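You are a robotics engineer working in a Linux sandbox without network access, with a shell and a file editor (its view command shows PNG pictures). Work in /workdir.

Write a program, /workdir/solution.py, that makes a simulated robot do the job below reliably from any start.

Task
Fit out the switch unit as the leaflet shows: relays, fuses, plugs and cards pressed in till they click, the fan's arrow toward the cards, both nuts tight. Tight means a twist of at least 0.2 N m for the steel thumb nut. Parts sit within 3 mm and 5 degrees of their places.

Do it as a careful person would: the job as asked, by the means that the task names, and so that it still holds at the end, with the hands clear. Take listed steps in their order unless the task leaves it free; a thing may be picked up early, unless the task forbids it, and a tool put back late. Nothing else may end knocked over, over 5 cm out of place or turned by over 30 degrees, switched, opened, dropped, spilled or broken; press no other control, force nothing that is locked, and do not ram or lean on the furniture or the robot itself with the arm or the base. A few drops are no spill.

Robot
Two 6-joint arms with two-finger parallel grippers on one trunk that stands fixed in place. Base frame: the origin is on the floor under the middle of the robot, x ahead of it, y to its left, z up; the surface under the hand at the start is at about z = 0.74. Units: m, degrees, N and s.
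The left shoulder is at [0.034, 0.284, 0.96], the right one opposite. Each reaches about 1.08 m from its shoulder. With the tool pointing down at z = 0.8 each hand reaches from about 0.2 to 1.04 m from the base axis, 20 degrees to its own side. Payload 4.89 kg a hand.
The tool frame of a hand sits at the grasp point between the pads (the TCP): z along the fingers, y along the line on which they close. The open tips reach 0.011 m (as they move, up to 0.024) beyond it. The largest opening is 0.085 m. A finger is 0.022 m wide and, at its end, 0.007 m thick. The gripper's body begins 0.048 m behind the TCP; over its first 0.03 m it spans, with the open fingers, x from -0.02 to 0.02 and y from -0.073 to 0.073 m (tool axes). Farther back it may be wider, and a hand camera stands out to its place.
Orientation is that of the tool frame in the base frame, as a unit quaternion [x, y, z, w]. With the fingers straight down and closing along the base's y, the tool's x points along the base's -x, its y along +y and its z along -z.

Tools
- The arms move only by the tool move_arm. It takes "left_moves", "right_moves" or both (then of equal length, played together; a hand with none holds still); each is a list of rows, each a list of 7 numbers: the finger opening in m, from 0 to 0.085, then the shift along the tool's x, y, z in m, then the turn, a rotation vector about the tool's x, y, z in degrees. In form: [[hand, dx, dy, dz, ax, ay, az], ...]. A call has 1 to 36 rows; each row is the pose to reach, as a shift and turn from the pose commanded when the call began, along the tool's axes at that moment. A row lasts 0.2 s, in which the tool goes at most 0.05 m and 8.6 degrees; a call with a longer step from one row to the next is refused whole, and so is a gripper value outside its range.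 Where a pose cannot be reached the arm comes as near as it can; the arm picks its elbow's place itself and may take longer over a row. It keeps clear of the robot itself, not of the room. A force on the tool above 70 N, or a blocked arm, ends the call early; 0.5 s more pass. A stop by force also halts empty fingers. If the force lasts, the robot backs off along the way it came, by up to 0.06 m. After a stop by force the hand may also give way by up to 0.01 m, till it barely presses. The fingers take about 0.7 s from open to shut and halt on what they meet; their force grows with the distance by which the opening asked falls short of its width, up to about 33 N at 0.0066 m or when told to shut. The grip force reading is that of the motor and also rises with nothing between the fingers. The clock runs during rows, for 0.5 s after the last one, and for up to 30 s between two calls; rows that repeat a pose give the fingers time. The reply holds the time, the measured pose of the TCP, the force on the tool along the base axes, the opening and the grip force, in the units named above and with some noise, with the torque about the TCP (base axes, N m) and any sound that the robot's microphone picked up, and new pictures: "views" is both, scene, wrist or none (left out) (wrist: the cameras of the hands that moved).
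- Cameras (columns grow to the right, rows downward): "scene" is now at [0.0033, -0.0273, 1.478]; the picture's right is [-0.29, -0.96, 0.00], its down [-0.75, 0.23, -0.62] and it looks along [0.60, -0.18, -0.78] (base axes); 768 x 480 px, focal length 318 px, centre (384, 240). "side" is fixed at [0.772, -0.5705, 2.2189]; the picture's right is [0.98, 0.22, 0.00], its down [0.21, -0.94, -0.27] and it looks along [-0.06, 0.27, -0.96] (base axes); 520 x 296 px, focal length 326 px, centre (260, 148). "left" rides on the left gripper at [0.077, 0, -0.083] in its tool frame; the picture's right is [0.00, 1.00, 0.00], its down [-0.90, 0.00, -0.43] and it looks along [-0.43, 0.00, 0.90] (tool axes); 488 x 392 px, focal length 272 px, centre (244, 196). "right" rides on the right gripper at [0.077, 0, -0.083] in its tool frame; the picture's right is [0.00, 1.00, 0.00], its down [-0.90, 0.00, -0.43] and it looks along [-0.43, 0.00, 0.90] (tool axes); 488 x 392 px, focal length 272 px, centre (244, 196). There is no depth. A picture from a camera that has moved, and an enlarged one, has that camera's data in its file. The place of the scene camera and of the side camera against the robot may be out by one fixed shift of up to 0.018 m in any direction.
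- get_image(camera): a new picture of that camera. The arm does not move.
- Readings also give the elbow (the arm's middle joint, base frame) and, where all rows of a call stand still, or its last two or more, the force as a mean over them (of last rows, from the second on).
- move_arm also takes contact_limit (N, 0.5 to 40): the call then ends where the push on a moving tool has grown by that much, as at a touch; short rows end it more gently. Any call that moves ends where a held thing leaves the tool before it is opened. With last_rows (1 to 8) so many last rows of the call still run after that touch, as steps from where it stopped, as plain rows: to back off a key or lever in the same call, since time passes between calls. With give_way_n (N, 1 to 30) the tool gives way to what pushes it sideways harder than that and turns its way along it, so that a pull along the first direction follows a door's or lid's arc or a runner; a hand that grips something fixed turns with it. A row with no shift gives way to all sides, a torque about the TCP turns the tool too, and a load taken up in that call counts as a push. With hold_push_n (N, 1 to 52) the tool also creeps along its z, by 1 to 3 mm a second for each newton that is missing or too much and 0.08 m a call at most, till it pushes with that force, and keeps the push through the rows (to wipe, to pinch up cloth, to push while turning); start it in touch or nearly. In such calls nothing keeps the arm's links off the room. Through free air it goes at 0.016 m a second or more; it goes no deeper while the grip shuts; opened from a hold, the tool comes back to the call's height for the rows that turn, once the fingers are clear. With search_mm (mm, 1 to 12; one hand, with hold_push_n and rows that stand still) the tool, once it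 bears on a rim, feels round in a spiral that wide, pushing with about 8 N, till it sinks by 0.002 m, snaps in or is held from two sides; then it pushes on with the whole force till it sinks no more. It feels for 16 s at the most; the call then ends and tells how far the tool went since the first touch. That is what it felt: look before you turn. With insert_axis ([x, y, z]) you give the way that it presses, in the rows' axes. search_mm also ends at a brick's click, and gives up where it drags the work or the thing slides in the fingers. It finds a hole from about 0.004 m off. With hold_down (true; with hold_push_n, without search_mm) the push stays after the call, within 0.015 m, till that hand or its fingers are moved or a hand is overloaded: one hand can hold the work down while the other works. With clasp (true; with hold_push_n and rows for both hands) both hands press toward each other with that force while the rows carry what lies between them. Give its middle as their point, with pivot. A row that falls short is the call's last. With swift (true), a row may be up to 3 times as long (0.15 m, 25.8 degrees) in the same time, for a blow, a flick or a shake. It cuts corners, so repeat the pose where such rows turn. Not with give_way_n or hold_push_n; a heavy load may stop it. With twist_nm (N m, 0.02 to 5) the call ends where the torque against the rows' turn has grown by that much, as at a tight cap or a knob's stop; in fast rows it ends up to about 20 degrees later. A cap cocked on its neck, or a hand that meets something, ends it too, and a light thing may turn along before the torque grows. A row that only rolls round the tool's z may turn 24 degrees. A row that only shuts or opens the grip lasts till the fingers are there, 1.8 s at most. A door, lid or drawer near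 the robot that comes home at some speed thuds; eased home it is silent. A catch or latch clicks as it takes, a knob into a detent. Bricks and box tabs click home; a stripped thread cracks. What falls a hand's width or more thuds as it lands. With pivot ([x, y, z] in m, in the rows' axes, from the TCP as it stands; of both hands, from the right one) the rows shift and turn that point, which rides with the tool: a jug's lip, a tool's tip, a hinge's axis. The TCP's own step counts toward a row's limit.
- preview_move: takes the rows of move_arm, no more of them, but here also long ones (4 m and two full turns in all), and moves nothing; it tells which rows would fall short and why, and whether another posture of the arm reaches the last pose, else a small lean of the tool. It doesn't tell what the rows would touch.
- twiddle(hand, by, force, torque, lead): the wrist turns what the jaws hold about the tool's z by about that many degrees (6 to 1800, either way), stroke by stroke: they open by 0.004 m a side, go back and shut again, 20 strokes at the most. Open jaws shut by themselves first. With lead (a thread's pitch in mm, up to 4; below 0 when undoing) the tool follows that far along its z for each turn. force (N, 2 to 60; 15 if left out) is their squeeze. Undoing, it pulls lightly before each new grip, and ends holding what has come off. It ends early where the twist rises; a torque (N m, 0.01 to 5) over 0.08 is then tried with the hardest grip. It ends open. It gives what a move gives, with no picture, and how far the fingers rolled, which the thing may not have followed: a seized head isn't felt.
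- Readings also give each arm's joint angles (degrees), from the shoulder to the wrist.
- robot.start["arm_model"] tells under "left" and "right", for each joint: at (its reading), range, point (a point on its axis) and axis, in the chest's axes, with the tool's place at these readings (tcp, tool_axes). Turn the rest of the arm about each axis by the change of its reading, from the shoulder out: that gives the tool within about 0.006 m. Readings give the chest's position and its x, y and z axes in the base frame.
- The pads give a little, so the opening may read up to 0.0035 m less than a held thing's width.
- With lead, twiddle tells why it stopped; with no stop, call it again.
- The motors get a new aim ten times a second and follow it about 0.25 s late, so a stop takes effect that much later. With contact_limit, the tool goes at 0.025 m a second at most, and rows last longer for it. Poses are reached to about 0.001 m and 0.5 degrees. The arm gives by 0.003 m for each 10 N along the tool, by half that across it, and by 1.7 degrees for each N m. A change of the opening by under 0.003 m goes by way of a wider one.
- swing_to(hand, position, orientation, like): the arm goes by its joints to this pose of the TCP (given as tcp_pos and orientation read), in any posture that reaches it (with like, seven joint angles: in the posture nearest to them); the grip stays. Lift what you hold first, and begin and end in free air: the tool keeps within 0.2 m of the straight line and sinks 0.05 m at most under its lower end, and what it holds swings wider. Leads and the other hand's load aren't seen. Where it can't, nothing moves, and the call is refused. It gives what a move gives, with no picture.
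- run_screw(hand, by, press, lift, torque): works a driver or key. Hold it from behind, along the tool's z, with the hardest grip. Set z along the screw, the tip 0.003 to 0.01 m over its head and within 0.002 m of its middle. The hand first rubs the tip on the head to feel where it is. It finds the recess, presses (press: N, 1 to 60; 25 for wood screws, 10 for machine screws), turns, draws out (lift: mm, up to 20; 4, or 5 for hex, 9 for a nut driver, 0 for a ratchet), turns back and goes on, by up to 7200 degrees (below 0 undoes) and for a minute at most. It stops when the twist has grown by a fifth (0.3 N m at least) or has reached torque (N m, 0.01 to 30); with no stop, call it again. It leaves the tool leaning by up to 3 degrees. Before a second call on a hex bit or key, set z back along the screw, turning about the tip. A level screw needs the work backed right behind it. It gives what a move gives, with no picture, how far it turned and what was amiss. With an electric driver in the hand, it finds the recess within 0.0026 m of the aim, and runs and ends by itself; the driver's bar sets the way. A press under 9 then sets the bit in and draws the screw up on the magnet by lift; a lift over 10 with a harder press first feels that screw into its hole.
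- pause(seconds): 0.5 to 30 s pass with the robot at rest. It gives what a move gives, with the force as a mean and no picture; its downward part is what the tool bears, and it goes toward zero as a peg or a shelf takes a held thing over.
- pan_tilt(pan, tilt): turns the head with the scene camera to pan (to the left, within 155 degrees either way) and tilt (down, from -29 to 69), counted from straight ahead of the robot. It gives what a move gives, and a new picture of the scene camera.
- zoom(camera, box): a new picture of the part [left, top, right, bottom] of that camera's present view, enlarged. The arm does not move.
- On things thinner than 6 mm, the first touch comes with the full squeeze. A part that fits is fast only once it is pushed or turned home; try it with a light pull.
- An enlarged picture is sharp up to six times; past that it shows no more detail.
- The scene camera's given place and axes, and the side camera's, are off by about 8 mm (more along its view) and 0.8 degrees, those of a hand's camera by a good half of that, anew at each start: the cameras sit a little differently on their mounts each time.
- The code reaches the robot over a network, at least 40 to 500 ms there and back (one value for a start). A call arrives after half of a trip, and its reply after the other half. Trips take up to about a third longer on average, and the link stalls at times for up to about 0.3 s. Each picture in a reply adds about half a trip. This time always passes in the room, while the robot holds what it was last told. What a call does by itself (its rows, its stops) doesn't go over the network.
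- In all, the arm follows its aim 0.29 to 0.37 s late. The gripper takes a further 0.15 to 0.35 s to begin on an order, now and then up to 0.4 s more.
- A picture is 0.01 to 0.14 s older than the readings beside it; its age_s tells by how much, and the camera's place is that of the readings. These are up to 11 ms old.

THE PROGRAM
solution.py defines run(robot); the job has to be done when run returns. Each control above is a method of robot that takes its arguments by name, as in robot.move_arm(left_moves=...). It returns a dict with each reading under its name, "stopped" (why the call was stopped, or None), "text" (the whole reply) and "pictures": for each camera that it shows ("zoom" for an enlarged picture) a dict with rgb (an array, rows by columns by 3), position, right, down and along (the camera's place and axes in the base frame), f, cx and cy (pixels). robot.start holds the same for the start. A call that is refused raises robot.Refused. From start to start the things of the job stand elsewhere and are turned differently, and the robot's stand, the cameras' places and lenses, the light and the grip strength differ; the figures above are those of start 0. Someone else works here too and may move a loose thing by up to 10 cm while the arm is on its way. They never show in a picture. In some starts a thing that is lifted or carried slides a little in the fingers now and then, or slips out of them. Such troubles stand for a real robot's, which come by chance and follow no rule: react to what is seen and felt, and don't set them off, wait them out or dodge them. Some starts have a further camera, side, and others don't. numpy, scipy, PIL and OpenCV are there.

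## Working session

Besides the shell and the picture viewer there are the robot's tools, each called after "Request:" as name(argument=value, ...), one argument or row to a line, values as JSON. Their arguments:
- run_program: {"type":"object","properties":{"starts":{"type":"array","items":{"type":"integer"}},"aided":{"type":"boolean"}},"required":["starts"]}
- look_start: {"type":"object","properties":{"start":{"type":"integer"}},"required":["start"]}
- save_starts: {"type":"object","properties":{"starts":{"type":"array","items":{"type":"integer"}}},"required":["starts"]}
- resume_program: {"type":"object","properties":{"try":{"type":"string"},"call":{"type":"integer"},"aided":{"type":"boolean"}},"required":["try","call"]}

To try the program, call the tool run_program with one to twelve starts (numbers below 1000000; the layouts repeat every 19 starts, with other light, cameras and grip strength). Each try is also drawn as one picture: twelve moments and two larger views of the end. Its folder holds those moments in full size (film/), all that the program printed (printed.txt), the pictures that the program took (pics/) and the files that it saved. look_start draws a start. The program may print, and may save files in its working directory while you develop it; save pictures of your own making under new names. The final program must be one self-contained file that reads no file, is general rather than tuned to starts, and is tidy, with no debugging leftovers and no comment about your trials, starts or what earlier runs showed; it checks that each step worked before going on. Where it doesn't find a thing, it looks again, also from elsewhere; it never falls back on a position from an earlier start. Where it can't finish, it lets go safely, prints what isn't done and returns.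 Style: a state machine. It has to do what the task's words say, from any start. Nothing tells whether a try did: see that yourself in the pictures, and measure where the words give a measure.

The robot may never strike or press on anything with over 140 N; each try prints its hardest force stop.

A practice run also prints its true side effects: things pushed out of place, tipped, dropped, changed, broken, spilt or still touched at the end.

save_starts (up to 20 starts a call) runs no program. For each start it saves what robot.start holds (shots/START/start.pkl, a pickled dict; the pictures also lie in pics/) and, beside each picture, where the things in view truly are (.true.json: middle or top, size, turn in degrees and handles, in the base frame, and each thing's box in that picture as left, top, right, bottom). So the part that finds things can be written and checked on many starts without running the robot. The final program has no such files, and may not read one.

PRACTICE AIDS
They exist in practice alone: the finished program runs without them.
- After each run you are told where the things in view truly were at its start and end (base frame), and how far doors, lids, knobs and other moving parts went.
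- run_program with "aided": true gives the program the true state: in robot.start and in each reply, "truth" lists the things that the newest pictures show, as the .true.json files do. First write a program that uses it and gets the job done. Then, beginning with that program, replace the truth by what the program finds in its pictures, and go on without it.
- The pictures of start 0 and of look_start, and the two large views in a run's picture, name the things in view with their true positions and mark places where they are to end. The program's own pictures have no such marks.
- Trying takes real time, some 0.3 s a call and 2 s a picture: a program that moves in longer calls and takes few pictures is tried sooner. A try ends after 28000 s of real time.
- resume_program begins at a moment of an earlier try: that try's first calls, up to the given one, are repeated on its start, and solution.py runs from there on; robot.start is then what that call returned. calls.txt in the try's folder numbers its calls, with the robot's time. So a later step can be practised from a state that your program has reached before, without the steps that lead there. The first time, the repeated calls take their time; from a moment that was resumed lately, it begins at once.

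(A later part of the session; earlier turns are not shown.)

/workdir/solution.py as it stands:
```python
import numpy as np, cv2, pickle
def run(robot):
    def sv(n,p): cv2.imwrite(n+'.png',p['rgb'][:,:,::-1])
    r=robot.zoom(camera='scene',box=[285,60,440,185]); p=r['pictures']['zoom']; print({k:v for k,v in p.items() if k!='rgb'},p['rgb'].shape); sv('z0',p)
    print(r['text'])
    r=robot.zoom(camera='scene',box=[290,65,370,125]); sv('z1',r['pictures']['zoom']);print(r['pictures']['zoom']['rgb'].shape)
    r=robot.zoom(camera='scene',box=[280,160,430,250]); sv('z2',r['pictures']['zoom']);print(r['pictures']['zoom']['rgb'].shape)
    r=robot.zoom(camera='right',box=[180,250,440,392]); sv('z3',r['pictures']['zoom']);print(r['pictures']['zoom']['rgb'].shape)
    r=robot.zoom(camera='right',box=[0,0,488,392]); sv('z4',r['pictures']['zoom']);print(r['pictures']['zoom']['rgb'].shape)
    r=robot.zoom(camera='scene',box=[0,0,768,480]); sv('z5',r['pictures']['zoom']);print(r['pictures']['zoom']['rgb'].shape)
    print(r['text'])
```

View /workdir/runs/002_start0/z0.png

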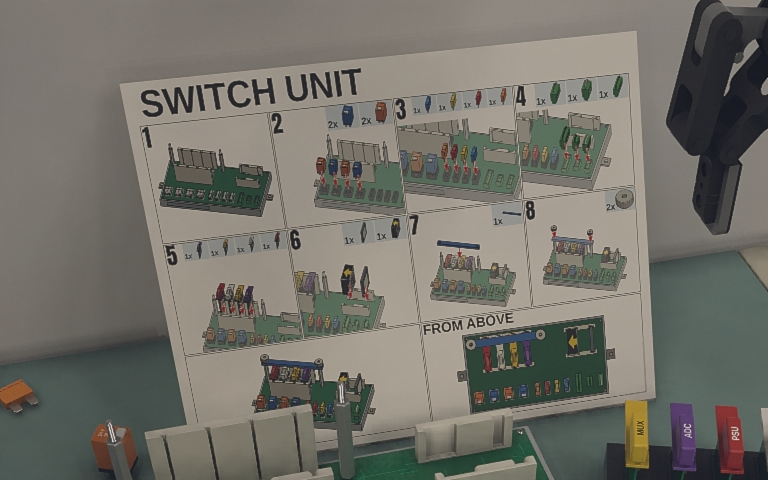

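View /workdir/runs/002_start0/z2.png

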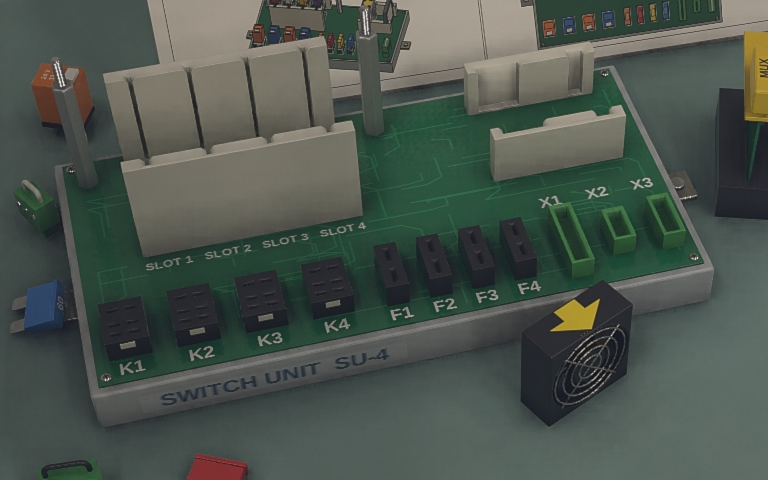

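View /workdir/runs/002_start0/z3.png

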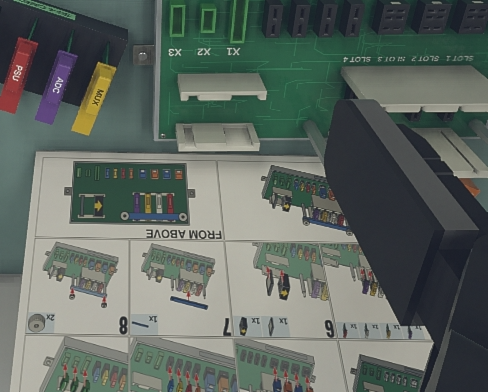

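View /workdir/runs/002_start0/film.png

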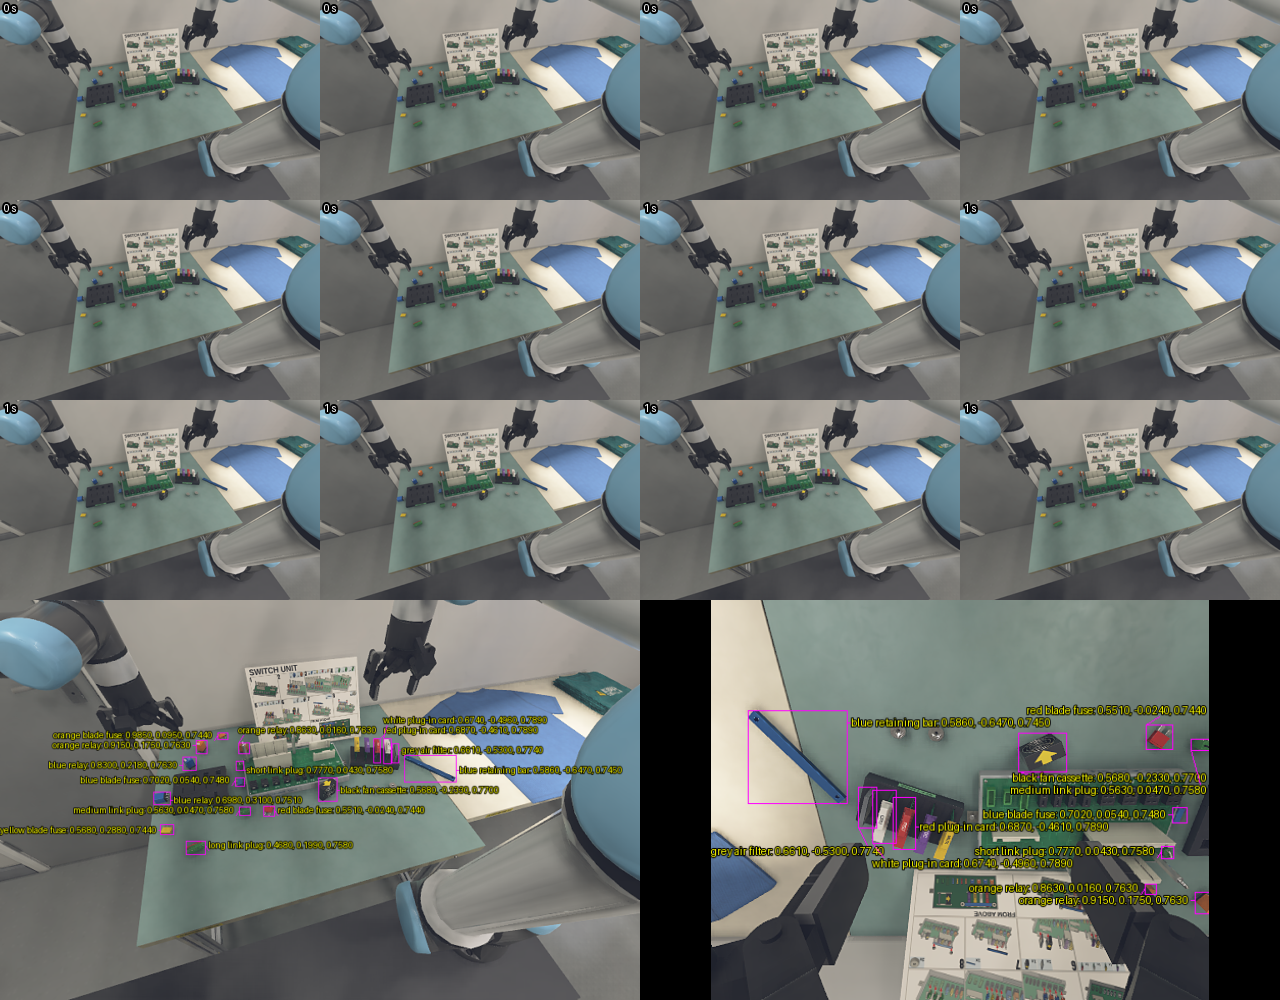

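```bash
cd /workdir; cat > tmp/tab.py <<'EOF'
import json,glob,collections,pickle
sizes=collections.defaultdict(set)
for s in range(19):
    th={}
    for f in glob.glob(f'shots/{s}/pics/*.true.json'):
        for t in json.load(open(f))['things']:
            th[(t['name'],tuple(t['centre']))]=t
            sizes[t['name']].add(tuple(t['size']))
            ex=set(t)-{'name','centre','size','yaw','tilt','foot_top_z','box'}
            if ex: print(ex)
    def ab(n): 
        w=n.split(); return w[0][:3]+'_'+w[-1][:3]
    st=pickle.load(open(f'shots/{s}/start.pkl','rb'))
    print(s,list(st['pictures']),' | '.join(f"{ab(t['name'])} {t['centre'][0]:.2f},{t['centre'][1]:.2f},{t['centre'][2]:.3f} y{t['yaw']:.0f} t{t['tilt']}" for k,t in sorted(th.items(),key=lambda k:k[0][0].split()[-1])))
print(dict(sizes))
EOF
python3 tmp/tab.py
```

```text
0 ['scene', 'right', 'left', 'side'] blu_bar 0.59,-0.65,0.745 y36 t0 | red_car 0.69,-0.46,0.789 y-111 t1 | whi_car 0.67,-0.50,0.789 y-111 t1 | bla_cas 0.57,-0.23,0.770 y25 t0 | gre_fil 0.66,-0.53,0.774 y-111 t0 | ora_fus 0.98,0.10,0.744 y27 t88 | red_fus 0.55,-0.02,0.744 y-29 t88 | yel_fus 0.57,0.29,0.744 y164 t88 | blu_fus 0.70,0.05,0.748 y-84 t69 | lon_plu 0.47,0.20,0.758 y13 t0 | sho_plu 0.78,0.04,0.758 y-61 t0 | med_plu 0.56,0.05,0.758 y-5 t0 | ora_rel 0.86,0.02,0.763 y-25 t0 | blu_rel 0.70,0.31,0.751 y-95 t90 | ora_rel 0.92,0.17,0.763 y-118 t0 | blu_rel 0.83,0.22,0.763 y-147 t0
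1 ['scene', 'right', 'left', 'side'] blu_bar 0.64,-0.08,0.745 y-93 t0 | red_car 0.75,-0.12,0.789 y-93 t1 | whi_car 0.75,-0.16,0.789 y-93 t1 | bla_cas 0.47,0.07,0.770 y-35 t0 | gre_fil 0.75,-0.19,0.774 y-93 t0 | ora_fus 0.54,0.65,0.744 y74 t88 | red_fus 0.83,0.37,0.744 y153 t88 | yel_fus 0.57,0.34,0.744 y63 t88 | blu_fus 0.70,0.69,0.744 y4 t88 | lon_plu 0.79,0.46,0.758 y131 t0 | sho_plu 0.87,0.51,0.758 y153 t0 | med_plu 0.58,0.46,0.758 y101 t0 | ora_rel 0.44,0.48,0.763 y-141 t0 | blu_rel 0.88,0.56,0.763 y27 t0 | ora_rel 0.54,0.57,0.763 y-81 t0 | blu_rel 0.56,0.20,0.763 y47 t0
2 ['scene', 'right', 'left', 'side'] blu_bar 0.65,-0.40,0.745 y-72 t0 | red_car 0.77,-0.42,0.789 y-93 t1 | whi_car 0.77,-0.46,0.789 y-93 t1 | bla_cas 0.53,-0.33,0.770 y-61 t0 | gre_fil 0.77,-0.49,0.774 y-93 t0 | ora_fus 0.70,0.21,0.744 y151 t88 | red_fus 0.54,0.06,0.744 y-43 t88 | yel_fus 0.56,0.13,0.744 y67 t88 | blu_fus 0.67,0.37,0.762 y-95 t0 | lon_plu 0.81,0.17,0.758 y-155 t0 | sho_plu 0.93,0.31,0.758 y-36 t0 | med_plu 0.85,0.15,0.758 y165 t0 | ora_rel 0.49,0.21,0.763 y-91 t0 | blu_rel 0.51,0.14,0.763 y-14 t0 | ora_rel 0.73,0.15,0.763 y19 t0 | blu_rel 0.60,-0.01,0.763 y1 t0
3 ['scene', 'right', 'left', 'side'] blu_bar 0.60,-0.44,0.745 y-77 t0 | red_car 0.70,-0.48,0.789 y-94 t1 | whi_car 0.70,-0.52,0.789 y-94 t1 | bla_cas 0.45,-0.38,0.770 y111 t0 | gre_fil 0.70,-0.55,0.774 y-94 t0 | ora_fus 0.43,-0.01,0.744 y50 t88 | red_fus 0.54,0.00,0.744 y-178 t88 | yel_fus 0.54,-0.06,0.744 y111 t88 | blu_fus 0.55,0.31,0.744 y-152 t88 | lon_plu 0.49,0.17,0.758 y-132 t0 | sho_plu 0.52,0.27,0.758 y-67 t0 | med_plu 0.90,0.09,0.758 y-81 t0 | ora_rel 0.83,0.06,0.763 y153 t0 | blu_rel 0.78,0.27,0.763 y-28 t0 | ora_rel 0.78,0.03,0.763 y157 t0 | blu_rel 0.49,0.11,0.763 y32 t0
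4 ['scene', 'right', 'left', 'side'] blu_bar 0.69,-0.34,0.745 y-89 t0 | red_car 0.83,-0.31,0.789 y-90 t1 | whi_car 0.83,-0.35,0.789 y-90 t1 | bla_cas 0.73,-0.50,0.770 y-135 t0 | gre_fil 0.83,-0.39,0.774 y-90 t0 | ora_fus 0.55,0.04,0.744 y24 t88 | red_fus 0.64,0.41,0.744 y152 t88 | yel_fus 0.80,0.20,0.744 y-88 t88 | blu_fus 0.64,0.26,0.744 y2 t88 | lon_plu 0.90,0.34,0.758 y-32 t0 | sho_plu 0.57,0.16,0.758 y-119 t0 | med_plu 0.89,0.41,0.758 y30 t0 | ora_rel 0.87,0.21,0.763 y-5 t0 | blu_rel 0.64,0.09,0.763 y60 t0 | ora_rel 0.94,0.16,0.763 y-139 t0 | blu_rel 0.59,0.42,0.763 y179 t0
5 ['scene', 'right', 'left', 'side'] blu_bar 0.59,-0.29,0.745 y-81 t0 | red_car 0.71,-0.26,0.789 y-84 t1 | whi_car 0.71,-0.30,0.789 y-84 t1 | bla_cas 0.53,-0.30,0.770 y-18 t0 | gre_fil 0.72,-0.34,0.774 y-84 t0 | ora_fus 0.50,0.06,0.744 y-131 t88 | red_fus 0.60,0.27,0.744 y-20 t88 | yel_fus 0.47,0.36,0.744 y-45 t88 | blu_fus 0.72,0.25,0.744 y51 t88 | lon_plu 0.83,0.50,0.758 y-97 t0 | sho_plu 0.49,0.27,0.758 y-174 t0 | med_plu 0.86,0.43,0.758 y-10 t0 | ora_rel 0.54,0.35,0.763 y39 t0 | blu_rel 0.48,0.15,0.763 y-109 t0 | ora_rel 0.50,0.51,0.763 y-156 t0 | blu_rel 0.49,0.21,0.763 y-55 t0
6 ['scene', 'right', 'left', 'side'] blu_bar 0.59,-0.30,0.745 y-93 t0 | red_car 0.71,-0.28,0.789 y-88 t1 | whi_car 0.71,-0.32,0.789 y-88 t1 | bla_cas 0.47,-0.27,0.770 y78 t0 | gre_fil 0.72,-0.35,0.774 y-88 t0 | ora_fus 0.89,0.40,0.744 y91 t88 | red_fus 0.64,0.25,0.749 y-24 t106 | yel_fus 0.54,0.10,0.744 y-9 t88 | blu_fus 0.54,0.17,0.744 y-144 t88 | lon_plu 0.89,0.29,0.758 y140 t0 | sho_plu 0.86,0.35,0.758 y138 t0 | med_plu 0.84,0.25,0.758 y177 t0 | ora_rel 0.52,0.41,0.763 y-20 t0 | blu_rel 0.61,0.51,0.763 y65 t0 | ora_rel 0.47,0.14,0.763 y-132 t0 | blu_rel 0.41,0.25,0.763 y131 t0
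7 ['scene', 'right', 'left', 'side'] blu_bar 0.61,-0.42,0.745 y-84 t0 | red_car 0.71,-0.34,0.789 y-101 t1 | whi_car 0.70,-0.38,0.789 y-101 t1 | bla_cas 0.46,-0.51,0.770 y57 t0 | gre_fil 0.70,-0.42,0.774 y-101 t0 | ora_fus 0.45,0.10,0.744 y-51 t88 | red_fus 0.44,0.28,0.744 y119 t88 | yel_fus 0.82,0.10,0.744 y-123 t88 | blu_fus 0.48,-0.03,0.744 y-102 t88 | lon_plu 0.80,0.22,0.758 y-66 t0 | sho_plu 0.63,0.14,0.758 y-44 t0 | med_plu 0.79,0.27,0.758 y76 t0 | ora_rel 0.71,0.41,0.763 y-1 t0 | blu_rel 0.36,0.17,0.763 y-80 t0 | ora_rel 0.85,0.28,0.763 y163 t0 | blu_rel 0.54,-0.05,0.763 y72 t0
8 ['scene', 'right', 'left', 'side'] blu_bar 0.80,-0.52,0.745 y-177 t0 | red_car 0.75,-0.38,0.789 y-69 t1 | whi_car 0.76,-0.42,0.789 y-69 t1 | bla_cas 0.52,-0.06,0.770 y178 t0 | gre_fil 0.78,-0.45,0.774 y-69 t0 | ora_fus 0.60,0.14,0.744 y176 t88 | red_fus 0.46,0.01,0.744 y35 t88 | yel_fus 0.51,0.41,0.744 y-45 t88 | blu_fus 0.60,0.33,0.744 y176 t88 | lon_plu 0.56,0.03,0.758 y116 t0 | sho_plu 0.85,0.39,0.758 y48 t0 | med_plu 0.42,0.19,0.758 y-95 t0 | ora_rel 0.66,0.14,0.754 y-92 t90 | blu_rel 0.82,0.14,0.763 y-97 t0 | ora_rel 0.47,0.07,0.763 y154 t0 | blu_rel 0.95,0.13,0.763 y-113 t0
9 ['scene', 'right', 'left', 'side'] blu_bar 0.59,-0.44,0.745 y-6 t0 | red_car 0.76,-0.34,0.789 y-90 t1 | whi_car 0.76,-0.37,0.789 y-90 t1 | bla_cas 0.46,-0.36,0.770 y-54 t0 | gre_fil 0.76,-0.41,0.774 y-90 t0 | ora_fus 0.49,0.28,0.744 y-1 t88 | red_fus 0.45,0.11,0.744 y64 t88 | yel_fus 0.88,0.29,0.744 y-161 t88 | blu_fus 0.75,0.20,0.744 y-169 t88 | lon_plu 0.54,0.07,0.758 y130 t0 | sho_plu 0.56,0.39,0.758 y55 t0 | med_plu 0.58,0.45,0.758 y155 t0 | ora_rel 0.87,0.21,0.763 y-22 t0 | blu_rel 0.94,0.29,0.763 y116 t0 | ora_rel 0.86,0.43,0.763 y-176 t0 | blu_rel 0.59,0.12,0.763 y-99 t0
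10 ['scene', 'right', 'left', 'side'] blu_bar 0.59,-0.43,0.745 y179 t0 | red_car 0.77,-0.30,0.789 y-98 t1 | whi_car 0.76,-0.34,0.789 y-98 t1 | bla_cas 0.53,-0.12,0.770 y-141 t0 | gre_fil 0.76,-0.37,0.774 y-98 t0 | ora_fus 0.57,0.34,0.744 y19 t88 | red_fus 0.85,0.26,0.744 y131 t88 | yel_fus 0.81,0.21,0.744 y23 t88 | blu_fus 0.49,0.28,0.744 y122 t88 | lon_plu 0.85,0.38,0.758 y56 t0 | sho_plu 0.55,0.42,0.758 y37 t0 | med_plu 0.56,0.17,0.758 y-104 t0 | ora_rel 0.68,0.23,0.759 y-89 t61 | blu_rel 0.55,0.22,0.763 y-27 t0 | ora_rel 0.94,0.35,0.763 y-155 t0 | blu_rel 0.86,0.18,0.763 y113 t0
11 ['scene', 'right', 'left', 'side'] blu_bar 0.44,-0.43,0.745 y-11 t0 | red_car 0.72,-0.30,0.789 y-97 t1 | whi_car 0.72,-0.33,0.789 y-97 t1 | bla_cas 0.47,-0.11,0.770 y58 t0 | gre_fil 0.71,-0.37,0.774 y-97 t0 | ora_fus 0.48,0.02,0.744 y40 t88 | red_fus 0.67,0.20,0.747 y-149 t88 | yel_fus 0.84,0.34,0.744 y-112 t88 | blu_fus 0.58,0.20,0.744 y-18 t88 | lon_plu 0.88,0.15,0.758 y52 t0 | sho_plu 0.42,0.07,0.758 y10 t0 | med_plu 0.45,0.36,0.758 y-166 t0 | ora_rel 0.85,0.24,0.763 y-143 t0 | blu_rel 0.47,0.26,0.763 y-163 t0 | ora_rel 0.58,0.45,0.763 y-116 t0 | blu_rel 0.45,0.21,0.763 y-56 t0
12 ['scene', 'right', 'left', 'side'] blu_bar 0.56,-0.49,0.745 y68 t0 | red_car 0.72,-0.36,0.789 y-86 t1 | whi_car 0.72,-0.40,0.789 y-86 t1 | bla_cas 0.65,-0.21,0.770 y-15 t0 | gre_fil 0.72,-0.44,0.774 y-86 t0 | ora_fus 0.50,0.09,0.744 y171 t88 | red_fus 0.53,0.30,0.744 y-166 t88 | yel_fus 0.70,0.20,0.747 y-81 t70 | blu_fus 0.61,0.36,0.744 y106 t88 | lon_plu 0.60,0.01,0.758 y-167 t0 | sho_plu 0.55,0.10,0.758 y168 t0 | med_plu 0.95,0.34,0.758 y-159 t0 | ora_rel 0.46,0.38,0.763 y39 t0 | blu_rel 0.47,0.15,0.763 y-158 t0 | ora_rel 0.87,0.20,0.763 y161 t0 | blu_rel 0.82,0.19,0.763 y123 t0
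13 ['scene', 'right', 'left', 'side'] blu_bar 0.42,-0.25,0.745 y104 t0 | red_car 0.71,-0.35,0.789 y-110 t1 | whi_car 0.70,-0.38,0.789 y-110 t1 | bla_cas 0.86,-0.38,0.770 y-152 t0 | gre_fil 0.69,-0.42,0.774 y-110 t0 | ora_fus 0.96,0.17,0.744 y-145 t88 | red_fus 0.60,0.40,0.744 y-83 t88 | yel_fus 0.82,-0.05,0.744 y179 t88 | blu_fus 0.52,0.09,0.744 y-30 t88 | lon_plu 0.51,0.40,0.758 y125 t0 | sho_plu 0.59,0.14,0.758 y37 t0 | med_plu 0.68,0.22,0.747 y135 t90 | ora_rel 0.87,0.17,0.763 y40 t0 | blu_rel 0.88,0.23,0.763 y12 t0 | ora_rel 0.52,0.29,0.763 y-125 t0 | blu_rel 0.90,0.41,0.763 y-6 t0
14 ['scene', 'right', 'left', 'side'] blu_bar 0.68,-0.40,0.745 y-90 t0 | red_car 0.76,-0.36,0.789 y-87 t1 | whi_car 0.76,-0.40,0.789 y-87 t1 | bla_cas 0.63,-0.44,0.770 y-171 t0 | gre_fil 0.76,-0.43,0.774 y-87 t0 | ora_fus 0.88,0.41,0.744 y130 t88 | red_fus 0.72,0.41,0.744 y-135 t88 | yel_fus 0.76,0.15,0.744 y172 t88 | blu_fus 0.53,0.21,0.744 y98 t88 | lon_plu 0.55,0.38,0.758 y81 t0 | sho_plu 0.87,0.27,0.758 y169 t0 | med_plu 0.45,0.15,0.758 y51 t0 | ora_rel 0.57,0.15,0.763 y59 t0 | blu_rel 0.84,0.16,0.763 y53 t0 | ora_rel 0.91,0.32,0.763 y-86 t0 | blu_rel 0.53,0.33,0.763 y159 t0
15 ['scene', 'right', 'left', 'side'] blu_bar 0.51,-0.20,0.745 y82 t0 | red_car 0.75,-0.29,0.789 y-81 t1 | whi_car 0.75,-0.32,0.789 y-81 t1 | bla_cas 0.62,-0.44,0.770 y153 t0 | gre_fil 0.76,-0.36,0.774 y-81 t0 | ora_fus 0.87,0.34,0.744 y-139 t88 | red_fus 0.56,0.32,0.744 y159 t88 | yel_fus 0.64,0.26,0.744 y81 t88 | blu_fus 0.53,0.18,0.744 y-165 t88 | lon_plu 0.54,0.49,0.758 y44 t0 | sho_plu 0.84,0.17,0.758 y66 t0 | med_plu 0.89,0.21,0.758 y-175 t0 | ora_rel 0.86,0.48,0.763 y128 t0 | blu_rel 0.55,0.39,0.763 y-80 t0 | ora_rel 0.91,0.40,0.763 y-116 t0 | blu_rel 0.90,0.26,0.763 y38 t0
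16 ['scene', 'right', 'left', 'side'] blu_bar 0.68,-0.38,0.745 y-102 t0 | red_car 0.82,-0.38,0.789 y-92 t1 | whi_car 0.82,-0.42,0.789 y-92 t1 | bla_cas 0.60,-0.07,0.770 y-132 t0 | gre_fil 0.82,-0.46,0.774 y-92 t0 | ora_fus 0.62,0.13,0.744 y136 t88 | red_fus 0.55,0.33,0.744 y118 t88 | yel_fus 0.70,0.38,0.744 y-97 t88 | blu_fus 0.63,0.33,0.744 y-74 t88 | lon_plu 0.54,0.03,0.758 y178 t0 | sho_plu 0.70,0.41,0.758 y21 t0 | med_plu 0.91,0.39,0.758 y138 t0 | ora_rel 0.88,0.18,0.763 y-130 t0 | blu_rel 0.51,0.20,0.763 y49 t0 | ora_rel 0.75,0.40,0.763 y-17 t0 | blu_rel 0.60,0.19,0.763 y-148 t0
17 ['scene', 'right', 'left', 'side'] blu_bar 0.66,-0.42,0.745 y-91 t0 | red_car 0.81,-0.35,0.789 y-93 t1 | whi_car 0.81,-0.38,0.789 y-93 t1 | yel_car 0.82,-0.27,0.789 y-93 t1 | bla_cas 0.65,-0.20,0.770 y-113 t0 | gre_fil 0.81,-0.42,0.774 y-93 t0 | red_fus 0.74,0.45,0.744 y77 t88 | yel_fus 0.57,0.12,0.744 y-95 t88 | blu_fus 0.62,0.20,0.744 y-172 t88 | lon_plu 0.50,0.40,0.758 y123 t0 | sho_plu 0.64,0.10,0.758 y121 t0 | med_plu 0.63,0.15,0.758 y180 t0 | ora_rel 0.83,0.20,0.763 y71 t0 | blu_rel 0.61,0.30,0.763 y141 t0 | ora_rel 0.99,0.39,0.763 y104 t0 | blu_rel 0.98,0.21,0.763 y89 t0
18 ['scene', 'right', 'left', 'side'] blu_bar 0.42,-0.37,0.745 y-89 t0 | red_car 0.67,-0.53,0.789 y-94 t1 | whi_car 0.67,-0.56,0.789 y-94 t1 | bla_cas 0.47,-0.16,0.770 y128 t0 | gre_fil 0.66,-0.60,0.774 y-94 t0 | ora_fus 0.52,-0.05,0.744 y99 t88 | red_fus 0.47,0.08,0.744 y165 t88 | yel_fus 0.73,0.05,0.744 y-1 t88 | blu_fus 0.43,-0.06,0.744 y-25 t88 | lon_plu 0.79,0.06,0.758 y-130 t0 | sho_plu 0.62,0.05,0.758 y-28 t0 | med_plu 0.71,0.07,0.749 y172 t90 | ora_rel 0.79,0.01,0.763 y-64 t0 | blu_rel 0.45,0.00,0.763 y-154 t0 | ora_rel 0.82,0.20,0.763 y-175 t0 | blu_rel 0.82,0.28,0.763 y44 t0
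{'black fan cassette': {(0.025, 0.06, 0.06)}, 'grey air filter': {(0.008, 0.06, 0.06)}, 'blue retaining bar': {(0.198, 0.018, 0.01)}, 'orange relay': {(0.022, 0.028, 0.047)}, 'blue relay': {(0.022, 0.028, 0.047)}, 'orange blade fuse': {(0.009, 0.029, 0.033)}, 'red blade fuse': {(0.009, 0.029, 0.033)}, 'yellow blade fuse': {(0.009, 0.029, 0.033)}, 'blue blade fuse': {(0.009, 0.029, 0.033)}, 'long link plug': {(0.014, 0.046, 0.037)}, 'short link plug': {(0.014, 0.023, 0.037)}, 'medium link plug': {(0.014, 0.03, 0.037)}, 'red plug-in card': {(0.018, 0.08, 0.091)}, 'white plug-in card': {(0.018, 0.08, 0.091)}, 'yellow plug-in card': {(0.018, 0.08, 0.091)}}
```

```bash
cd /workdir; cat > tmp/ortho.py <<'EOF'
import cv2,numpy as np,pickle
def proj(p,X):
    d=X-p['position']; z=d@p['along']
    return np.stack([p['cx']+p['f']*(d@p['right'])/z,p['cy']+p['f']*(d@p['down'])/z],-1)
ims=[]
for s in range(19):
    st=pickle.load(open(f'shots/{s}/start.pkl','rb'))
    p=st['pictures']['scene']
    import json
    th=json.load(open(f'shots/{s}/pics/000_scene.true.json'))['things']
    b=np.array([t['box'] for t in th]); cx=int((b[:,0].min()+b[:,2].max())/2); cy=int((b[:,1].min()+b[:,3].max())/2)-20
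    im=cv2.getRectSubPix(p['rgb'][:,:,::-1].copy(),(380,220),(cx,cy))
    im=cv2.resize(im,None,fx=1.3,fy=1.3,interpolation=cv2.INTER_CUBIC)
    cv2.putText(im,str(s),(5,25),0,1,(0,255,255),2)
    ims.append(im)
ims=ims[6:]+[ims[0]*0]*2
cv2.imwrite('tmp/a.png',np.vstack([np.hstack(ims[i:i+3]) for i in range(0,15,3)]))
EOF
python3 tmp/ortho.py
```

```text
Traceback (most recent call last):
  File "/workdir/tmp/ortho.py", line 11, in <module>
    b=np.array([t['box'] for t in th]); cx=int((b[:,0].min()+b[:,2].max())/2); cy=int((b[:,1].min()+b[:,3].max())/2)-20
                ~^^^^^^^
KeyError: 'box'
```

View /workdir/tmp/a.png

```text
The path /workdir/tmp/a.png does not exist. Please provide a valid path.
```

```bash
cd /workdir; sed -i "s/for t in th\])/for t in th if 'box' in t])/" tmp/ortho.py; python3 tmp/ortho.py
```

```text
(no output)
```

View /workdir/tmp/a.png

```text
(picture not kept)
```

```bash
cd /workdir; mkdir -p dev; cat > dev/lib0.py <<'EOF'
import numpy as np, cv2, pickle, time
from scipy.spatial.transform import Rotation as Rot
def Rz(a): return Rot.from_euler('z',a,degrees=True).as_matrix()
def Ry(a): return Rot.from_euler('y',a,degrees=True).as_matrix()
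def Rx(a): return Rot.from_euler('x',a,degrees=True).as_matrix()
DOWN=np.diag([-1.,1,-1])
def proj(p,X):
    d=np.asarray(X)-p['position']; z=d@p['along']
    return np.stack([p['cx']+p['f']*(d@p['right'])/z,p['cy']+p['f']*(d@p['down'])/z],-1)
class B:
    def __init__(s,robot):
        s.r=robot; s.last=robot.start; s.log=[]
    def pose(s,h):
        return np.array(s.last[h+'_tcp_pos']),Rot.from_quat(s.last[h+'_orientation']).as_matrix()
    def move(s,h,p=None,R=None,g=None,step=0.045,hold=1,**kw):
        p0,R0=s.pose(h)
        p=p0 if p is None else np.array(p,float); R=R0 if R is None else R
        if g is None: g=getattr(s,'g'+h,0.085)
        setattr(s,'g'+h,g)
        d=R0.T@(p-p0); rv=np.degrees(Rot.from_matrix(R0.T@R).as_rotvec())
        n=int(max(1,np.ceil(np.linalg.norm(d)/step),np.ceil(np.linalg.norm(rv)/8)))
        rows=[[g,*(d*k/n),*(rv*k/n)] for k in range(1,n+1)]
        rows+=[rows[-1]]*hold
        s.last=s.r.move_arm(**{h+'_moves':[[float(v) for v in r] for r in rows]},**kw)
        return s.last
    def shot(s,cam,name,box=None):
        r=s.r.get_image(camera=cam) if box is None else s.r.zoom(camera=cam,box=[float(b) for b in box])
        p=dict(r['pictures'][cam if box is None else 'zoom']); p['name']=name; p['cam']=cam
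        if cam in('left','right'): p['tcp']=s.pose(cam)
        cv2.imwrite(name+'.png',p['rgb'][:,:,::-1]); s.log.append(p); return p
    def save(s): pickle.dump(s.log,open('log.pkl','wb'))
EOF
cat > dev/e1.py <<'EOF'
def run(robot):
    b=B(robot)
    b.move('left',[0.45,0.6,1.15],DOWN); b.move('right',[0.4,-0.65,1.15],DOWN)
    r=robot.pan_tilt(pan=0,tilt=35); p=r['pictures']['scene']
    cv2.imwrite('scene.png',p['rgb'][:,:,::-1])
    hsv=cv2.cvtColor(p['rgb'],cv2.COLOR_RGB2HSV)
    m=((hsv[...,0]>55)&(hsv[...,0]<90)&(hsv[...,1]>130)&(hsv[...,2]>30)).astype(np.uint8)
    m=cv2.morphologyEx(m,cv2.MORPH_CLOSE,np.ones((5,5)))
    n,l,st,c=cv2.connectedComponentsWithStats(m); st[0,4]=0; st[(c[:,0]>560),4]=0; k=st[:,4].argmax(); x,y=c[k]
    b.shot('scene','leaf',[x-75,y-100,x+117,y+20])
    b.save()
EOF
cat dev/lib0.py dev/e1.py > solution.py
```

```text
(no output)
```

Request:
run_program(
  starts=[1,2,3,7,12,19,38,1005],
  aided=true,
)

```text
start 1: the program ran to its end; ended at 7 s after 4 calls; force stops 0; side effects: none; picture: runs/003_start1/film.png
truly, at the start (base frame, m): black fan cassette middle [0.465, 0.067, 0.77], turned -35.0 degrees; grey air filter middle [0.75, -0.194, 0.774], turned -93.0 degrees; blue retaining bar middle [0.637, -0.077, 0.745], turned -93.0 degrees; orange relay middle [0.436, 0.484, 0.763], turned -141.0 degrees; blue relay middle [0.879, 0.556, 0.763], turned 27.0 degrees; orange relay middle [0.535, 0.57, 0.763], turned -81.0 degrees; blue relay middle [0.559, 0.203, 0.763], turned 47.0 degrees; orange blade fuse middle [0.54, 0.649, 0.744], turned 74.0 degrees; red blade fuse middle [0.829, 0.367, 0.744], turned 153.0 degrees; yellow blade fuse middle [0.572, 0.344, 0.744], turned 63.0 degrees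; blue blade fuse middle [0.705, 0.689, 0.744], turned 4.0 degrees; long link plug middle [0.788, 0.457, 0.758], turned 131.0 degrees; short link plug middle [0.873, 0.509, 0.758], turned 153.0 degrees; medium link plug middle [0.577, 0.464, 0.758], turned 101.0 degrees; red plug-in card middle [0.754, -0.121, 0.789], turned -93.0 degrees; white plug-in card middle [0.752, -0.158, 0.789], turned -93.0 degrees
truly, at the end (base frame, m): black fan cassette middle [0.465, 0.067, 0.77], turned -35.0 degrees; grey air filter middle [0.75, -0.194, 0.774], turned -93.0 degrees; blue retaining bar middle [0.637, -0.077, 0.745], turned -93.0 degrees; orange relay middle [0.436, 0.484, 0.763], turned -141.0 degrees; blue relay middle [0.879, 0.556, 0.763], turned 27.0 degrees; orange relay middle [0.535, 0.57, 0.763], turned -81.0 degrees; blue relay middle [0.559, 0.203, 0.763], turned 47.0 degrees; orange blade fuse middle [0.54, 0.649, 0.744], turned 74.0 degrees; red blade fuse middle [0.829, 0.367, 0.744], turned 153.0 degrees; yellow blade fuse middle [0.572, 0.344, 0.744], turned 63.0 degrees; blue blade fuse middle [0.705, 0.689, 0.744], turned 4.0 degrees; long link plug middle [0.788, 0.457, 0.758], turned 131.0 degrees; short link plug middle [0.873, 0.509, 0.758], turned 153.0 degrees; medium link plug middle [0.577, 0.464, 0.758], turned 101.0 degrees; red plug-in card middle [0.754, -0.121, 0.789], turned -93.0 degrees; white plug-in card middle [0.752, -0.158, 0.789], turned -93.0 degrees

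start 2: the program ran to its end; ended at 8 s after 4 calls; force stops 0; side effects: none; picture: runs/003_start2/film.png
truly, at the start (base frame, m): black fan cassette middle [0.526, -0.329, 0.77], turned -61.0 degrees; grey air filter middle [0.766, -0.494, 0.774], turned -93.0 degrees; blue retaining bar middle [0.653, -0.404, 0.745], turned -72.0 degrees; orange relay middle [0.491, 0.215, 0.763], turned -91.0 degrees; blue relay middle [0.511, 0.137, 0.763], turned -14.0 degrees; orange relay middle [0.728, 0.153, 0.763], turned 19.0 degrees; blue relay middle [0.596, -0.009, 0.763], turned 1.0 degrees; orange blade fuse middle [0.698, 0.21, 0.744], turned 151.0 degrees; red blade fuse middle [0.544, 0.061, 0.744], turned -43.0 degrees; yellow blade fuse middle [0.565, 0.133, 0.744], turned 67.0 degrees; blue blade fuse middle [0.67, 0.369, 0.762], turned -95.0 degrees; long link plug middle [0.806, 0.168, 0.758], turned -155.0 degrees; short link plug middle [0.931, 0.309, 0.758], turned -36.0 degrees; medium link plug middle [0.854, 0.146, 0.758], turned 165.0 degrees; red plug-in card middle [0.769, -0.421, 0.789], turned -93.0 degrees; white plug-in card middle [0.768, -0.458, 0.789], turned -93.0 degrees
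truly, at the end (base frame, m): black fan cassette middle [0.526, -0.329, 0.77], turned -61.0 degrees; grey air filter middle [0.766, -0.494, 0.774], turned -93.0 degrees; blue retaining bar middle [0.653, -0.404, 0.745], turned -72.0 degrees; orange relay middle [0.491, 0.215, 0.763], turned -91.0 degrees; blue relay middle [0.511, 0.137, 0.763], turned -14.0 degrees; orange relay middle [0.728, 0.153, 0.763], turned 19.0 degrees; blue relay middle [0.596, -0.009, 0.763], turned 1.0 degrees; orange blade fuse middle [0.698, 0.21, 0.744], turned 151.0 degrees; red blade fuse middle [0.544, 0.061, 0.744], turned -43.0 degrees; yellow blade fuse middle [0.565, 0.133, 0.744], turned 67.0 degrees; blue blade fuse middle [0.67, 0.369, 0.762], turned -95.0 degrees; long link plug middle [0.806, 0.168, 0.758], turned -155.0 degrees; short link plug middle [0.931, 0.309, 0.758], turned -36.0 degrees; medium link plug middle [0.854, 0.146, 0.758], turned 165.0 degrees; red plug-in card middle [0.769, -0.421, 0.789], turned -93.0 degrees; white plug-in card middle [0.768, -0.458, 0.789], turned -93.0 degrees

start 3: the program ran to its end; ended at 7 s after 4 calls; force stops 0; side effects: none; picture: runs/003_start3/film.png
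truly, at the start (base frame, m): black fan cassette middle [0.452, -0.379, 0.77], turned 111.0 degrees; grey air filter middle [0.7, -0.553, 0.774], turned -94.0 degrees; blue retaining bar middle [0.597, -0.436, 0.745], turned -77.0 degrees; orange relay middle [0.827, 0.058, 0.763], turned 153.0 degrees; blue relay middle [0.783, 0.267, 0.763], turned -28.0 degrees; orange relay middle [0.779, 0.026, 0.763], turned 157.0 degrees; blue relay middle [0.486, 0.109, 0.763], turned 32.0 degrees; orange blade fuse middle [0.43, -0.011, 0.744], turned 50.0 degrees; red blade fuse middle [0.539, 0.003, 0.744], turned -178.0 degrees; yellow blade fuse middle [0.538, -0.057, 0.744], turned 111.0 degrees; blue blade fuse middle [0.554, 0.313, 0.744], turned -152.0 degrees; long link plug middle [0.495, 0.173, 0.758], turned -132.0 degrees; short link plug middle [0.517, 0.266, 0.758], turned -67.0 degrees; medium link plug middle [0.903, 0.086, 0.758], turned -81.0 degrees; red plug-in card middle [0.705, -0.48, 0.789], turned -94.0 degrees; white plug-in card middle [0.702, -0.517, 0.789], turned -94.0 degrees
truly, at the end (base frame, m): black fan cassette middle [0.452, -0.379, 0.77], turned 111.0 degrees; grey air filter middle [0.7, -0.553, 0.774], turned -94.0 degrees; blue retaining bar middle [0.597, -0.436, 0.745], turned -77.0 degrees; orange relay middle [0.827, 0.058, 0.763], turned 153.0 degrees; blue relay middle [0.783, 0.267, 0.763], turned -28.0 degrees; orange relay middle [0.779, 0.026, 0.763], turned 157.0 degrees; blue relay middle [0.486, 0.109, 0.763], turned 32.0 degrees; orange blade fuse middle [0.43, -0.011, 0.744], turned 50.0 degrees; red blade fuse middle [0.539, 0.003, 0.744], turned -178.0 degrees; yellow blade fuse middle [0.538, -0.057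, 0.744], turned 111.0 degrees; blue blade fuse middle [0.554, 0.313, 0.744], turned -152.0 degrees; long link plug middle [0.495, 0.173, 0.758], turned -132.0 degrees; short link plug middle [0.517, 0.266, 0.758], turned -67.0 degrees; medium link plug middle [0.903, 0.086, 0.758], turned -81.0 degrees; red plug-in card middle [0.705, -0.48, 0.789], turned -94.0 degrees; white plug-in card middle [0.702, -0.517, 0.789], turned -94.0 degrees

start 7: the program ran to its end; ended at 8 s after 4 calls; force stops 0; side effects: none; picture: runs/003_start7/film.png
truly, at the start (base frame, m): black fan cassette middle [0.461, -0.505, 0.77], turned 57.0 degrees; grey air filter middle [0.698, -0.417, 0.774], turned -101.0 degrees; blue retaining bar middle [0.613, -0.424, 0.745], turned -84.0 degrees; orange relay middle [0.707, 0.408, 0.763], turned -1.0 degrees; blue relay middle [0.364, 0.171, 0.763], turned -80.0 degrees; orange relay middle [0.854, 0.276, 0.763], turned 163.0 degrees; blue relay middle [0.542, -0.048, 0.763], turned 72.0 degrees; orange blade fuse middle [0.449, 0.102, 0.744], turned -51.0 degrees; red blade fuse middle [0.442, 0.277, 0.744], turned 119.0 degrees; yellow blade fuse middle [0.816, 0.1, 0.744], turned -123.0 degrees; blue blade fuse middle [0.477, -0.029, 0.744], turned -102.0 degrees; long link plug middle [0.802, 0.217, 0.758], turned -66.0 degrees; short link plug middle [0.628, 0.145, 0.758], turned -44.0 degrees; medium link plug middle [0.789, 0.267, 0.758], turned 76.0 degrees; red plug-in card middle [0.712, -0.344, 0.789], turned -101.0 degrees; white plug-in card middle [0.705, -0.381, 0.789], turned -101.0 degrees
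truly, at the end (base frame, m): black fan cassette middle [0.461, -0.505, 0.77], turned 57.0 degrees; grey air filter middle [0.698, -0.417, 0.774], turned -101.0 degrees; blue retaining bar middle [0.613, -0.424, 0.745], turned -84.0 degrees; orange relay middle [0.707, 0.408, 0.763], turned -1.0 degrees; blue relay middle [0.364, 0.171, 0.763], turned -80.0 degrees; orange relay middle [0.854, 0.276, 0.763], turned 163.0 degrees; blue relay middle [0.542, -0.048, 0.763], turned 72.0 degrees; orange blade fuse middle [0.449, 0.102, 0.744], turned -51.0 degrees; red blade fuse middle [0.442, 0.277, 0.744], turned 119.0 degrees; yellow blade fuse middle [0.816, 0.1, 0.744], turned -123.0 degrees; blue blade fuse middle [0.477, -0.029, 0.744], turned -102.0 degrees; long link plug middle [0.802, 0.217, 0.758], turned -66.0 degrees; short link plug middle [0.628, 0.145, 0.758], turned -44.0 degrees; medium link plug middle [0.789, 0.267, 0.758], turned 76.0 degrees; red plug-in card middle [0.712, -0.344, 0.789], turned -101.0 degrees; white plug-in card middle [0.705, -0.381, 0.789], turned -101.0 degrees

start 12: the program ran to its end; ended at 8 s after 4 calls; force stops 0; side effects: none; picture: runs/003_start12/film.png
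truly, at the start (base frame, m): black fan cassette middle [0.652, -0.215, 0.77], turned -15.0 degrees; grey air filter middle [0.724, -0.438, 0.774], turned -86.0 degrees; blue retaining bar middle [0.557, -0.486, 0.745], turned 68.0 degrees; orange relay middle [0.455, 0.38, 0.763], turned 39.0 degrees; blue relay middle [0.466, 0.155, 0.763], turned -158.0 degrees; orange relay middle [0.871, 0.204, 0.763], turned 161.0 degrees; blue relay middle [0.823, 0.19, 0.763], turned 123.0 degrees; orange blade fuse middle [0.5, 0.091, 0.744], turned 171.0 degrees; red blade fuse middle [0.527, 0.301, 0.744], turned -166.0 degrees; yellow blade fuse middle [0.702, 0.205, 0.747], turned -81.0 degrees; blue blade fuse middle [0.61, 0.357, 0.744], turned 106.0 degrees; long link plug middle [0.597, 0.014, 0.758], turned -167.0 degrees; short link plug middle [0.554, 0.098, 0.758], turned 168.0 degrees; medium link plug middle [0.946, 0.345, 0.758], turned -159.0 degrees; red plug-in card middle [0.719, -0.365, 0.789], turned -86.0 degrees; white plug-in card middle [0.721, -0.401, 0.789], turned -86.0 degrees
truly, at the end (base frame, m): black fan cassette middle [0.652, -0.215, 0.77], turned -15.0 degrees; grey air filter middle [0.724, -0.438, 0.774], turned -86.0 degrees; blue retaining bar middle [0.557, -0.486, 0.745], turned 68.0 degrees; orange relay middle [0.455, 0.38, 0.763], turned 39.0 degrees; blue relay middle [0.466, 0.155, 0.763], turned -158.0 degrees; orange relay middle [0.871, 0.204, 0.763], turned 161.0 degrees; blue relay middle [0.823, 0.19, 0.763], turned 123.0 degrees; orange blade fuse middle [0.5, 0.091, 0.744], turned 171.0 degrees; red blade fuse middle [0.527, 0.301, 0.744], turned -166.0 degrees; yellow blade fuse middle [0.702, 0.205, 0.747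], turned -81.0 degrees; blue blade fuse middle [0.61, 0.357, 0.744], turned 106.0 degrees; long link plug middle [0.597, 0.014, 0.758], turned -167.0 degrees; short link plug middle [0.554, 0.098, 0.758], turned 168.0 degrees; medium link plug middle [0.946, 0.345, 0.758], turned -159.0 degrees; red plug-in card middle [0.719, -0.365, 0.789], turned -86.0 degrees; white plug-in card middle [0.721, -0.401, 0.789], turned -86.0 degrees

start 19: the program ran to its end; ended at 9 s after 4 calls; force stops 0; side effects: none; picture: runs/003_start19/film.png
truly, at the start (base frame, m): black fan cassette middle [0.568, -0.233, 0.77], turned 25.0 degrees; grey air filter middle [0.661, -0.529, 0.774], turned -111.0 degrees; blue retaining bar middle [0.586, -0.647, 0.745], turned 37.0 degrees; orange relay middle [0.863, 0.017, 0.763], turned -25.0 degrees; blue relay middle [0.698, 0.311, 0.751], turned -95.0 degrees; orange relay middle [0.915, 0.175, 0.763], turned -118.0 degrees; blue relay middle [0.83, 0.218, 0.763], turned -147.0 degrees; orange blade fuse middle [0.985, 0.095, 0.744], turned 27.0 degrees; red blade fuse middle [0.551, -0.024, 0.744], turned -29.0 degrees; yellow blade fuse middle [0.567, 0.288, 0.744], turned 164.0 degrees; blue blade fuse middle [0.702, 0.054, 0.748], turned -84.0 degrees; long link plug middle [0.468, 0.199, 0.758], turned 13.0 degrees; short link plug middle [0.777, 0.044, 0.758], turned -61.0 degrees; medium link plug middle [0.563, 0.047, 0.758], turned -5.0 degrees; red plug-in card middle [0.687, -0.461, 0.789], turned -111.0 degrees; white plug-in card middle [0.674, -0.495, 0.789], turned -111.0 degrees
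truly, at the end (base frame, m): black fan cassette middle [0.568, -0.233, 0.77], turned 25.0 degrees; grey air filter middle [0.661, -0.529, 0.774], turned -111.0 degrees; blue retaining bar middle [0.586, -0.647, 0.745], turned 37.0 degrees; orange relay middle [0.863, 0.017, 0.763], turned -25.0 degrees; blue relay middle [0.698, 0.311, 0.751], turned -95.0 degrees; orange relay middle [0.915, 0.175, 0.763], turned -118.0 degrees; blue relay middle [0.83, 0.218, 0.763], turned -147.0 degrees; orange blade fuse middle [0.985, 0.095, 0.744], turned 27.0 degrees; red blade fuse middle [0.551, -0.024, 0.744], turned -29.0 degrees; yellow blade fuse middle [0.567, 0.288, 0.744], turned 164.0 degrees; blue blade fuse middle [0.702, 0.054, 0.748], turned -84.0 degrees; long link plug middle [0.468, 0.199, 0.758], turned 13.0 degrees; short link plug middle [0.777, 0.044, 0.758], turned -61.0 degrees; medium link plug middle [0.563, 0.047, 0.758], turned -5.0 degrees; red plug-in card middle [0.687, -0.461, 0.789], turned -111.0 degrees; white plug-in card middle [0.674, -0.495, 0.789], turned -111.0 degrees

start 38: the program ran to its end; ended at 8 s after 4 calls; force stops 0; side effects: none; picture: runs/003_start38/film.png
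truly, at the start (base frame, m): black fan cassette middle [0.568, -0.233, 0.77], turned 25.0 degrees; grey air filter middle [0.661, -0.53, 0.774], turned -111.0 degrees; blue retaining bar middle [0.586, -0.647, 0.745], turned 36.0 degrees; orange relay middle [0.863, 0.016, 0.763], turned -25.0 degrees; blue relay middle [0.698, 0.31, 0.751], turned -95.0 degrees; orange relay middle [0.915, 0.175, 0.763], turned -118.0 degrees; blue relay middle [0.83, 0.218, 0.763], turned -147.0 degrees; orange blade fuse middle [0.985, 0.095, 0.744], turned 27.0 degrees; red blade fuse middle [0.551, -0.024, 0.744], turned -29.0 degrees; yellow blade fuse middle [0.568, 0.288, 0.744], turned 164.0 degrees; blue blade fuse middle [0.702, 0.054, 0.748], turned -84.0 degrees; long link plug middle [0.468, 0.199, 0.758], turned 13.0 degrees; short link plug middle [0.777, 0.043, 0.758], turned -61.0 degrees; medium link plug middle [0.563, 0.047, 0.758], turned -5.0 degrees; red plug-in card middle [0.687, -0.461, 0.789], turned -111.0 degrees; white plug-in card middle [0.674, -0.496, 0.789], turned -111.0 degrees
truly, at the end (base frame, m): black fan cassette middle [0.568, -0.233, 0.77], turned 25.0 degrees; grey air filter middle [0.661, -0.53, 0.774], turned -111.0 degrees; blue retaining bar middle [0.586, -0.647, 0.745], turned 36.0 degrees; orange relay middle [0.863, 0.016, 0.763], turned -25.0 degrees; blue relay middle [0.698, 0.31, 0.751], turned -95.0 degrees; orange relay middle [0.915, 0.175, 0.763], turned -118.0 degrees; blue relay middle [0.83, 0.218, 0.763], turned -147.0 degrees; orange blade fuse middle [0.985, 0.095, 0.744], turned 27.0 degrees; red blade fuse middle [0.551, -0.024, 0.744], turned -29.0 degrees; yellow blade fuse middle [0.568, 0.288,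 0.744], turned 164.0 degrees; blue blade fuse middle [0.702, 0.054, 0.748], turned -84.0 degrees; long link plug middle [0.468, 0.199, 0.758], turned 13.0 degrees; short link plug middle [0.777, 0.043, 0.758], turned -61.0 degrees; medium link plug middle [0.563, 0.047, 0.758], turned -5.0 degrees; red plug-in card middle [0.687, -0.461, 0.789], turned -111.0 degrees; white plug-in card middle [0.674, -0.496, 0.789], turned -111.0 degrees

start 1005: the program ran to its end; ended at 8 s after 4 calls; force stops 0; side effects: none; picture: runs/003_start1005/film.png
truly, at the start (base frame, m): black fan cassette middle [0.647, -0.196, 0.77], turned -113.0 degrees; grey air filter middle [0.808, -0.421, 0.774], turned -93.0 degrees; blue retaining bar middle [0.657, -0.422, 0.745], turned -91.0 degrees; orange relay middle [0.827, 0.196, 0.763], turned 71.0 degrees; blue relay middle [0.613, 0.302, 0.763], turned 141.0 degrees; orange relay middle [0.994, 0.392, 0.763], turned 104.0 degrees; blue relay middle [0.985, 0.208, 0.763], turned 89.0 degrees; orange blade fuse middle [0.876, 0.089, 0.744], turned -150.0 degrees; red blade fuse middle [0.737, 0.452, 0.744], turned 77.0 degrees; yellow blade fuse middle [0.574, 0.116, 0.744], turned -95.0 degrees; blue blade fuse middle [0.617, 0.199, 0.744], turned -172.0 degrees; long link plug middle [0.504, 0.401, 0.758], turned 123.0 degrees; short link plug middle [0.644, 0.098, 0.758], turned 121.0 degrees; medium link plug middle [0.63, 0.147, 0.758], turned 180.0 degrees; red plug-in card middle [0.812, -0.347, 0.789], turned -93.0 degrees; white plug-in card middle [0.81, -0.384, 0.789], turned -93.0 degrees
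truly, at the end (base frame, m): black fan cassette middle [0.647, -0.196, 0.77], turned -113.0 degrees; grey air filter middle [0.808, -0.421, 0.774], turned -93.0 degrees; blue retaining bar middle [0.657, -0.422, 0.745], turned -91.0 degrees; orange relay middle [0.827, 0.196, 0.763], turned 71.0 degrees; blue relay middle [0.613, 0.302, 0.763], turned 141.0 degrees; orange relay middle [0.994, 0.392, 0.763], turned 104.0 degrees; blue relay middle [0.985, 0.208, 0.763], turned 89.0 degrees; orange blade fuse middle [0.876, 0.089, 0.744], turned -150.0 degrees; red blade fuse middle [0.737, 0.452, 0.744], turned 77.0 degrees; yellow blade fuse middle [0.574, 0.116, 0.744], turned -95.0 degrees; blue blade fuse middle [0.617, 0.199, 0.744], turned -172.0 degrees; long link plug middle [0.504, 0.401, 0.758], turned 123.0 degrees; short link plug middle [0.644, 0.098, 0.758], turned 121.0 degrees; medium link plug middle [0.63, 0.147, 0.758], turned 180.0 degrees; red plug-in card middle [0.812, -0.347, 0.789], turned -93.0 degrees; white plug-in card middle [0.81, -0.384, 0.789], turned -93.0 degrees
```

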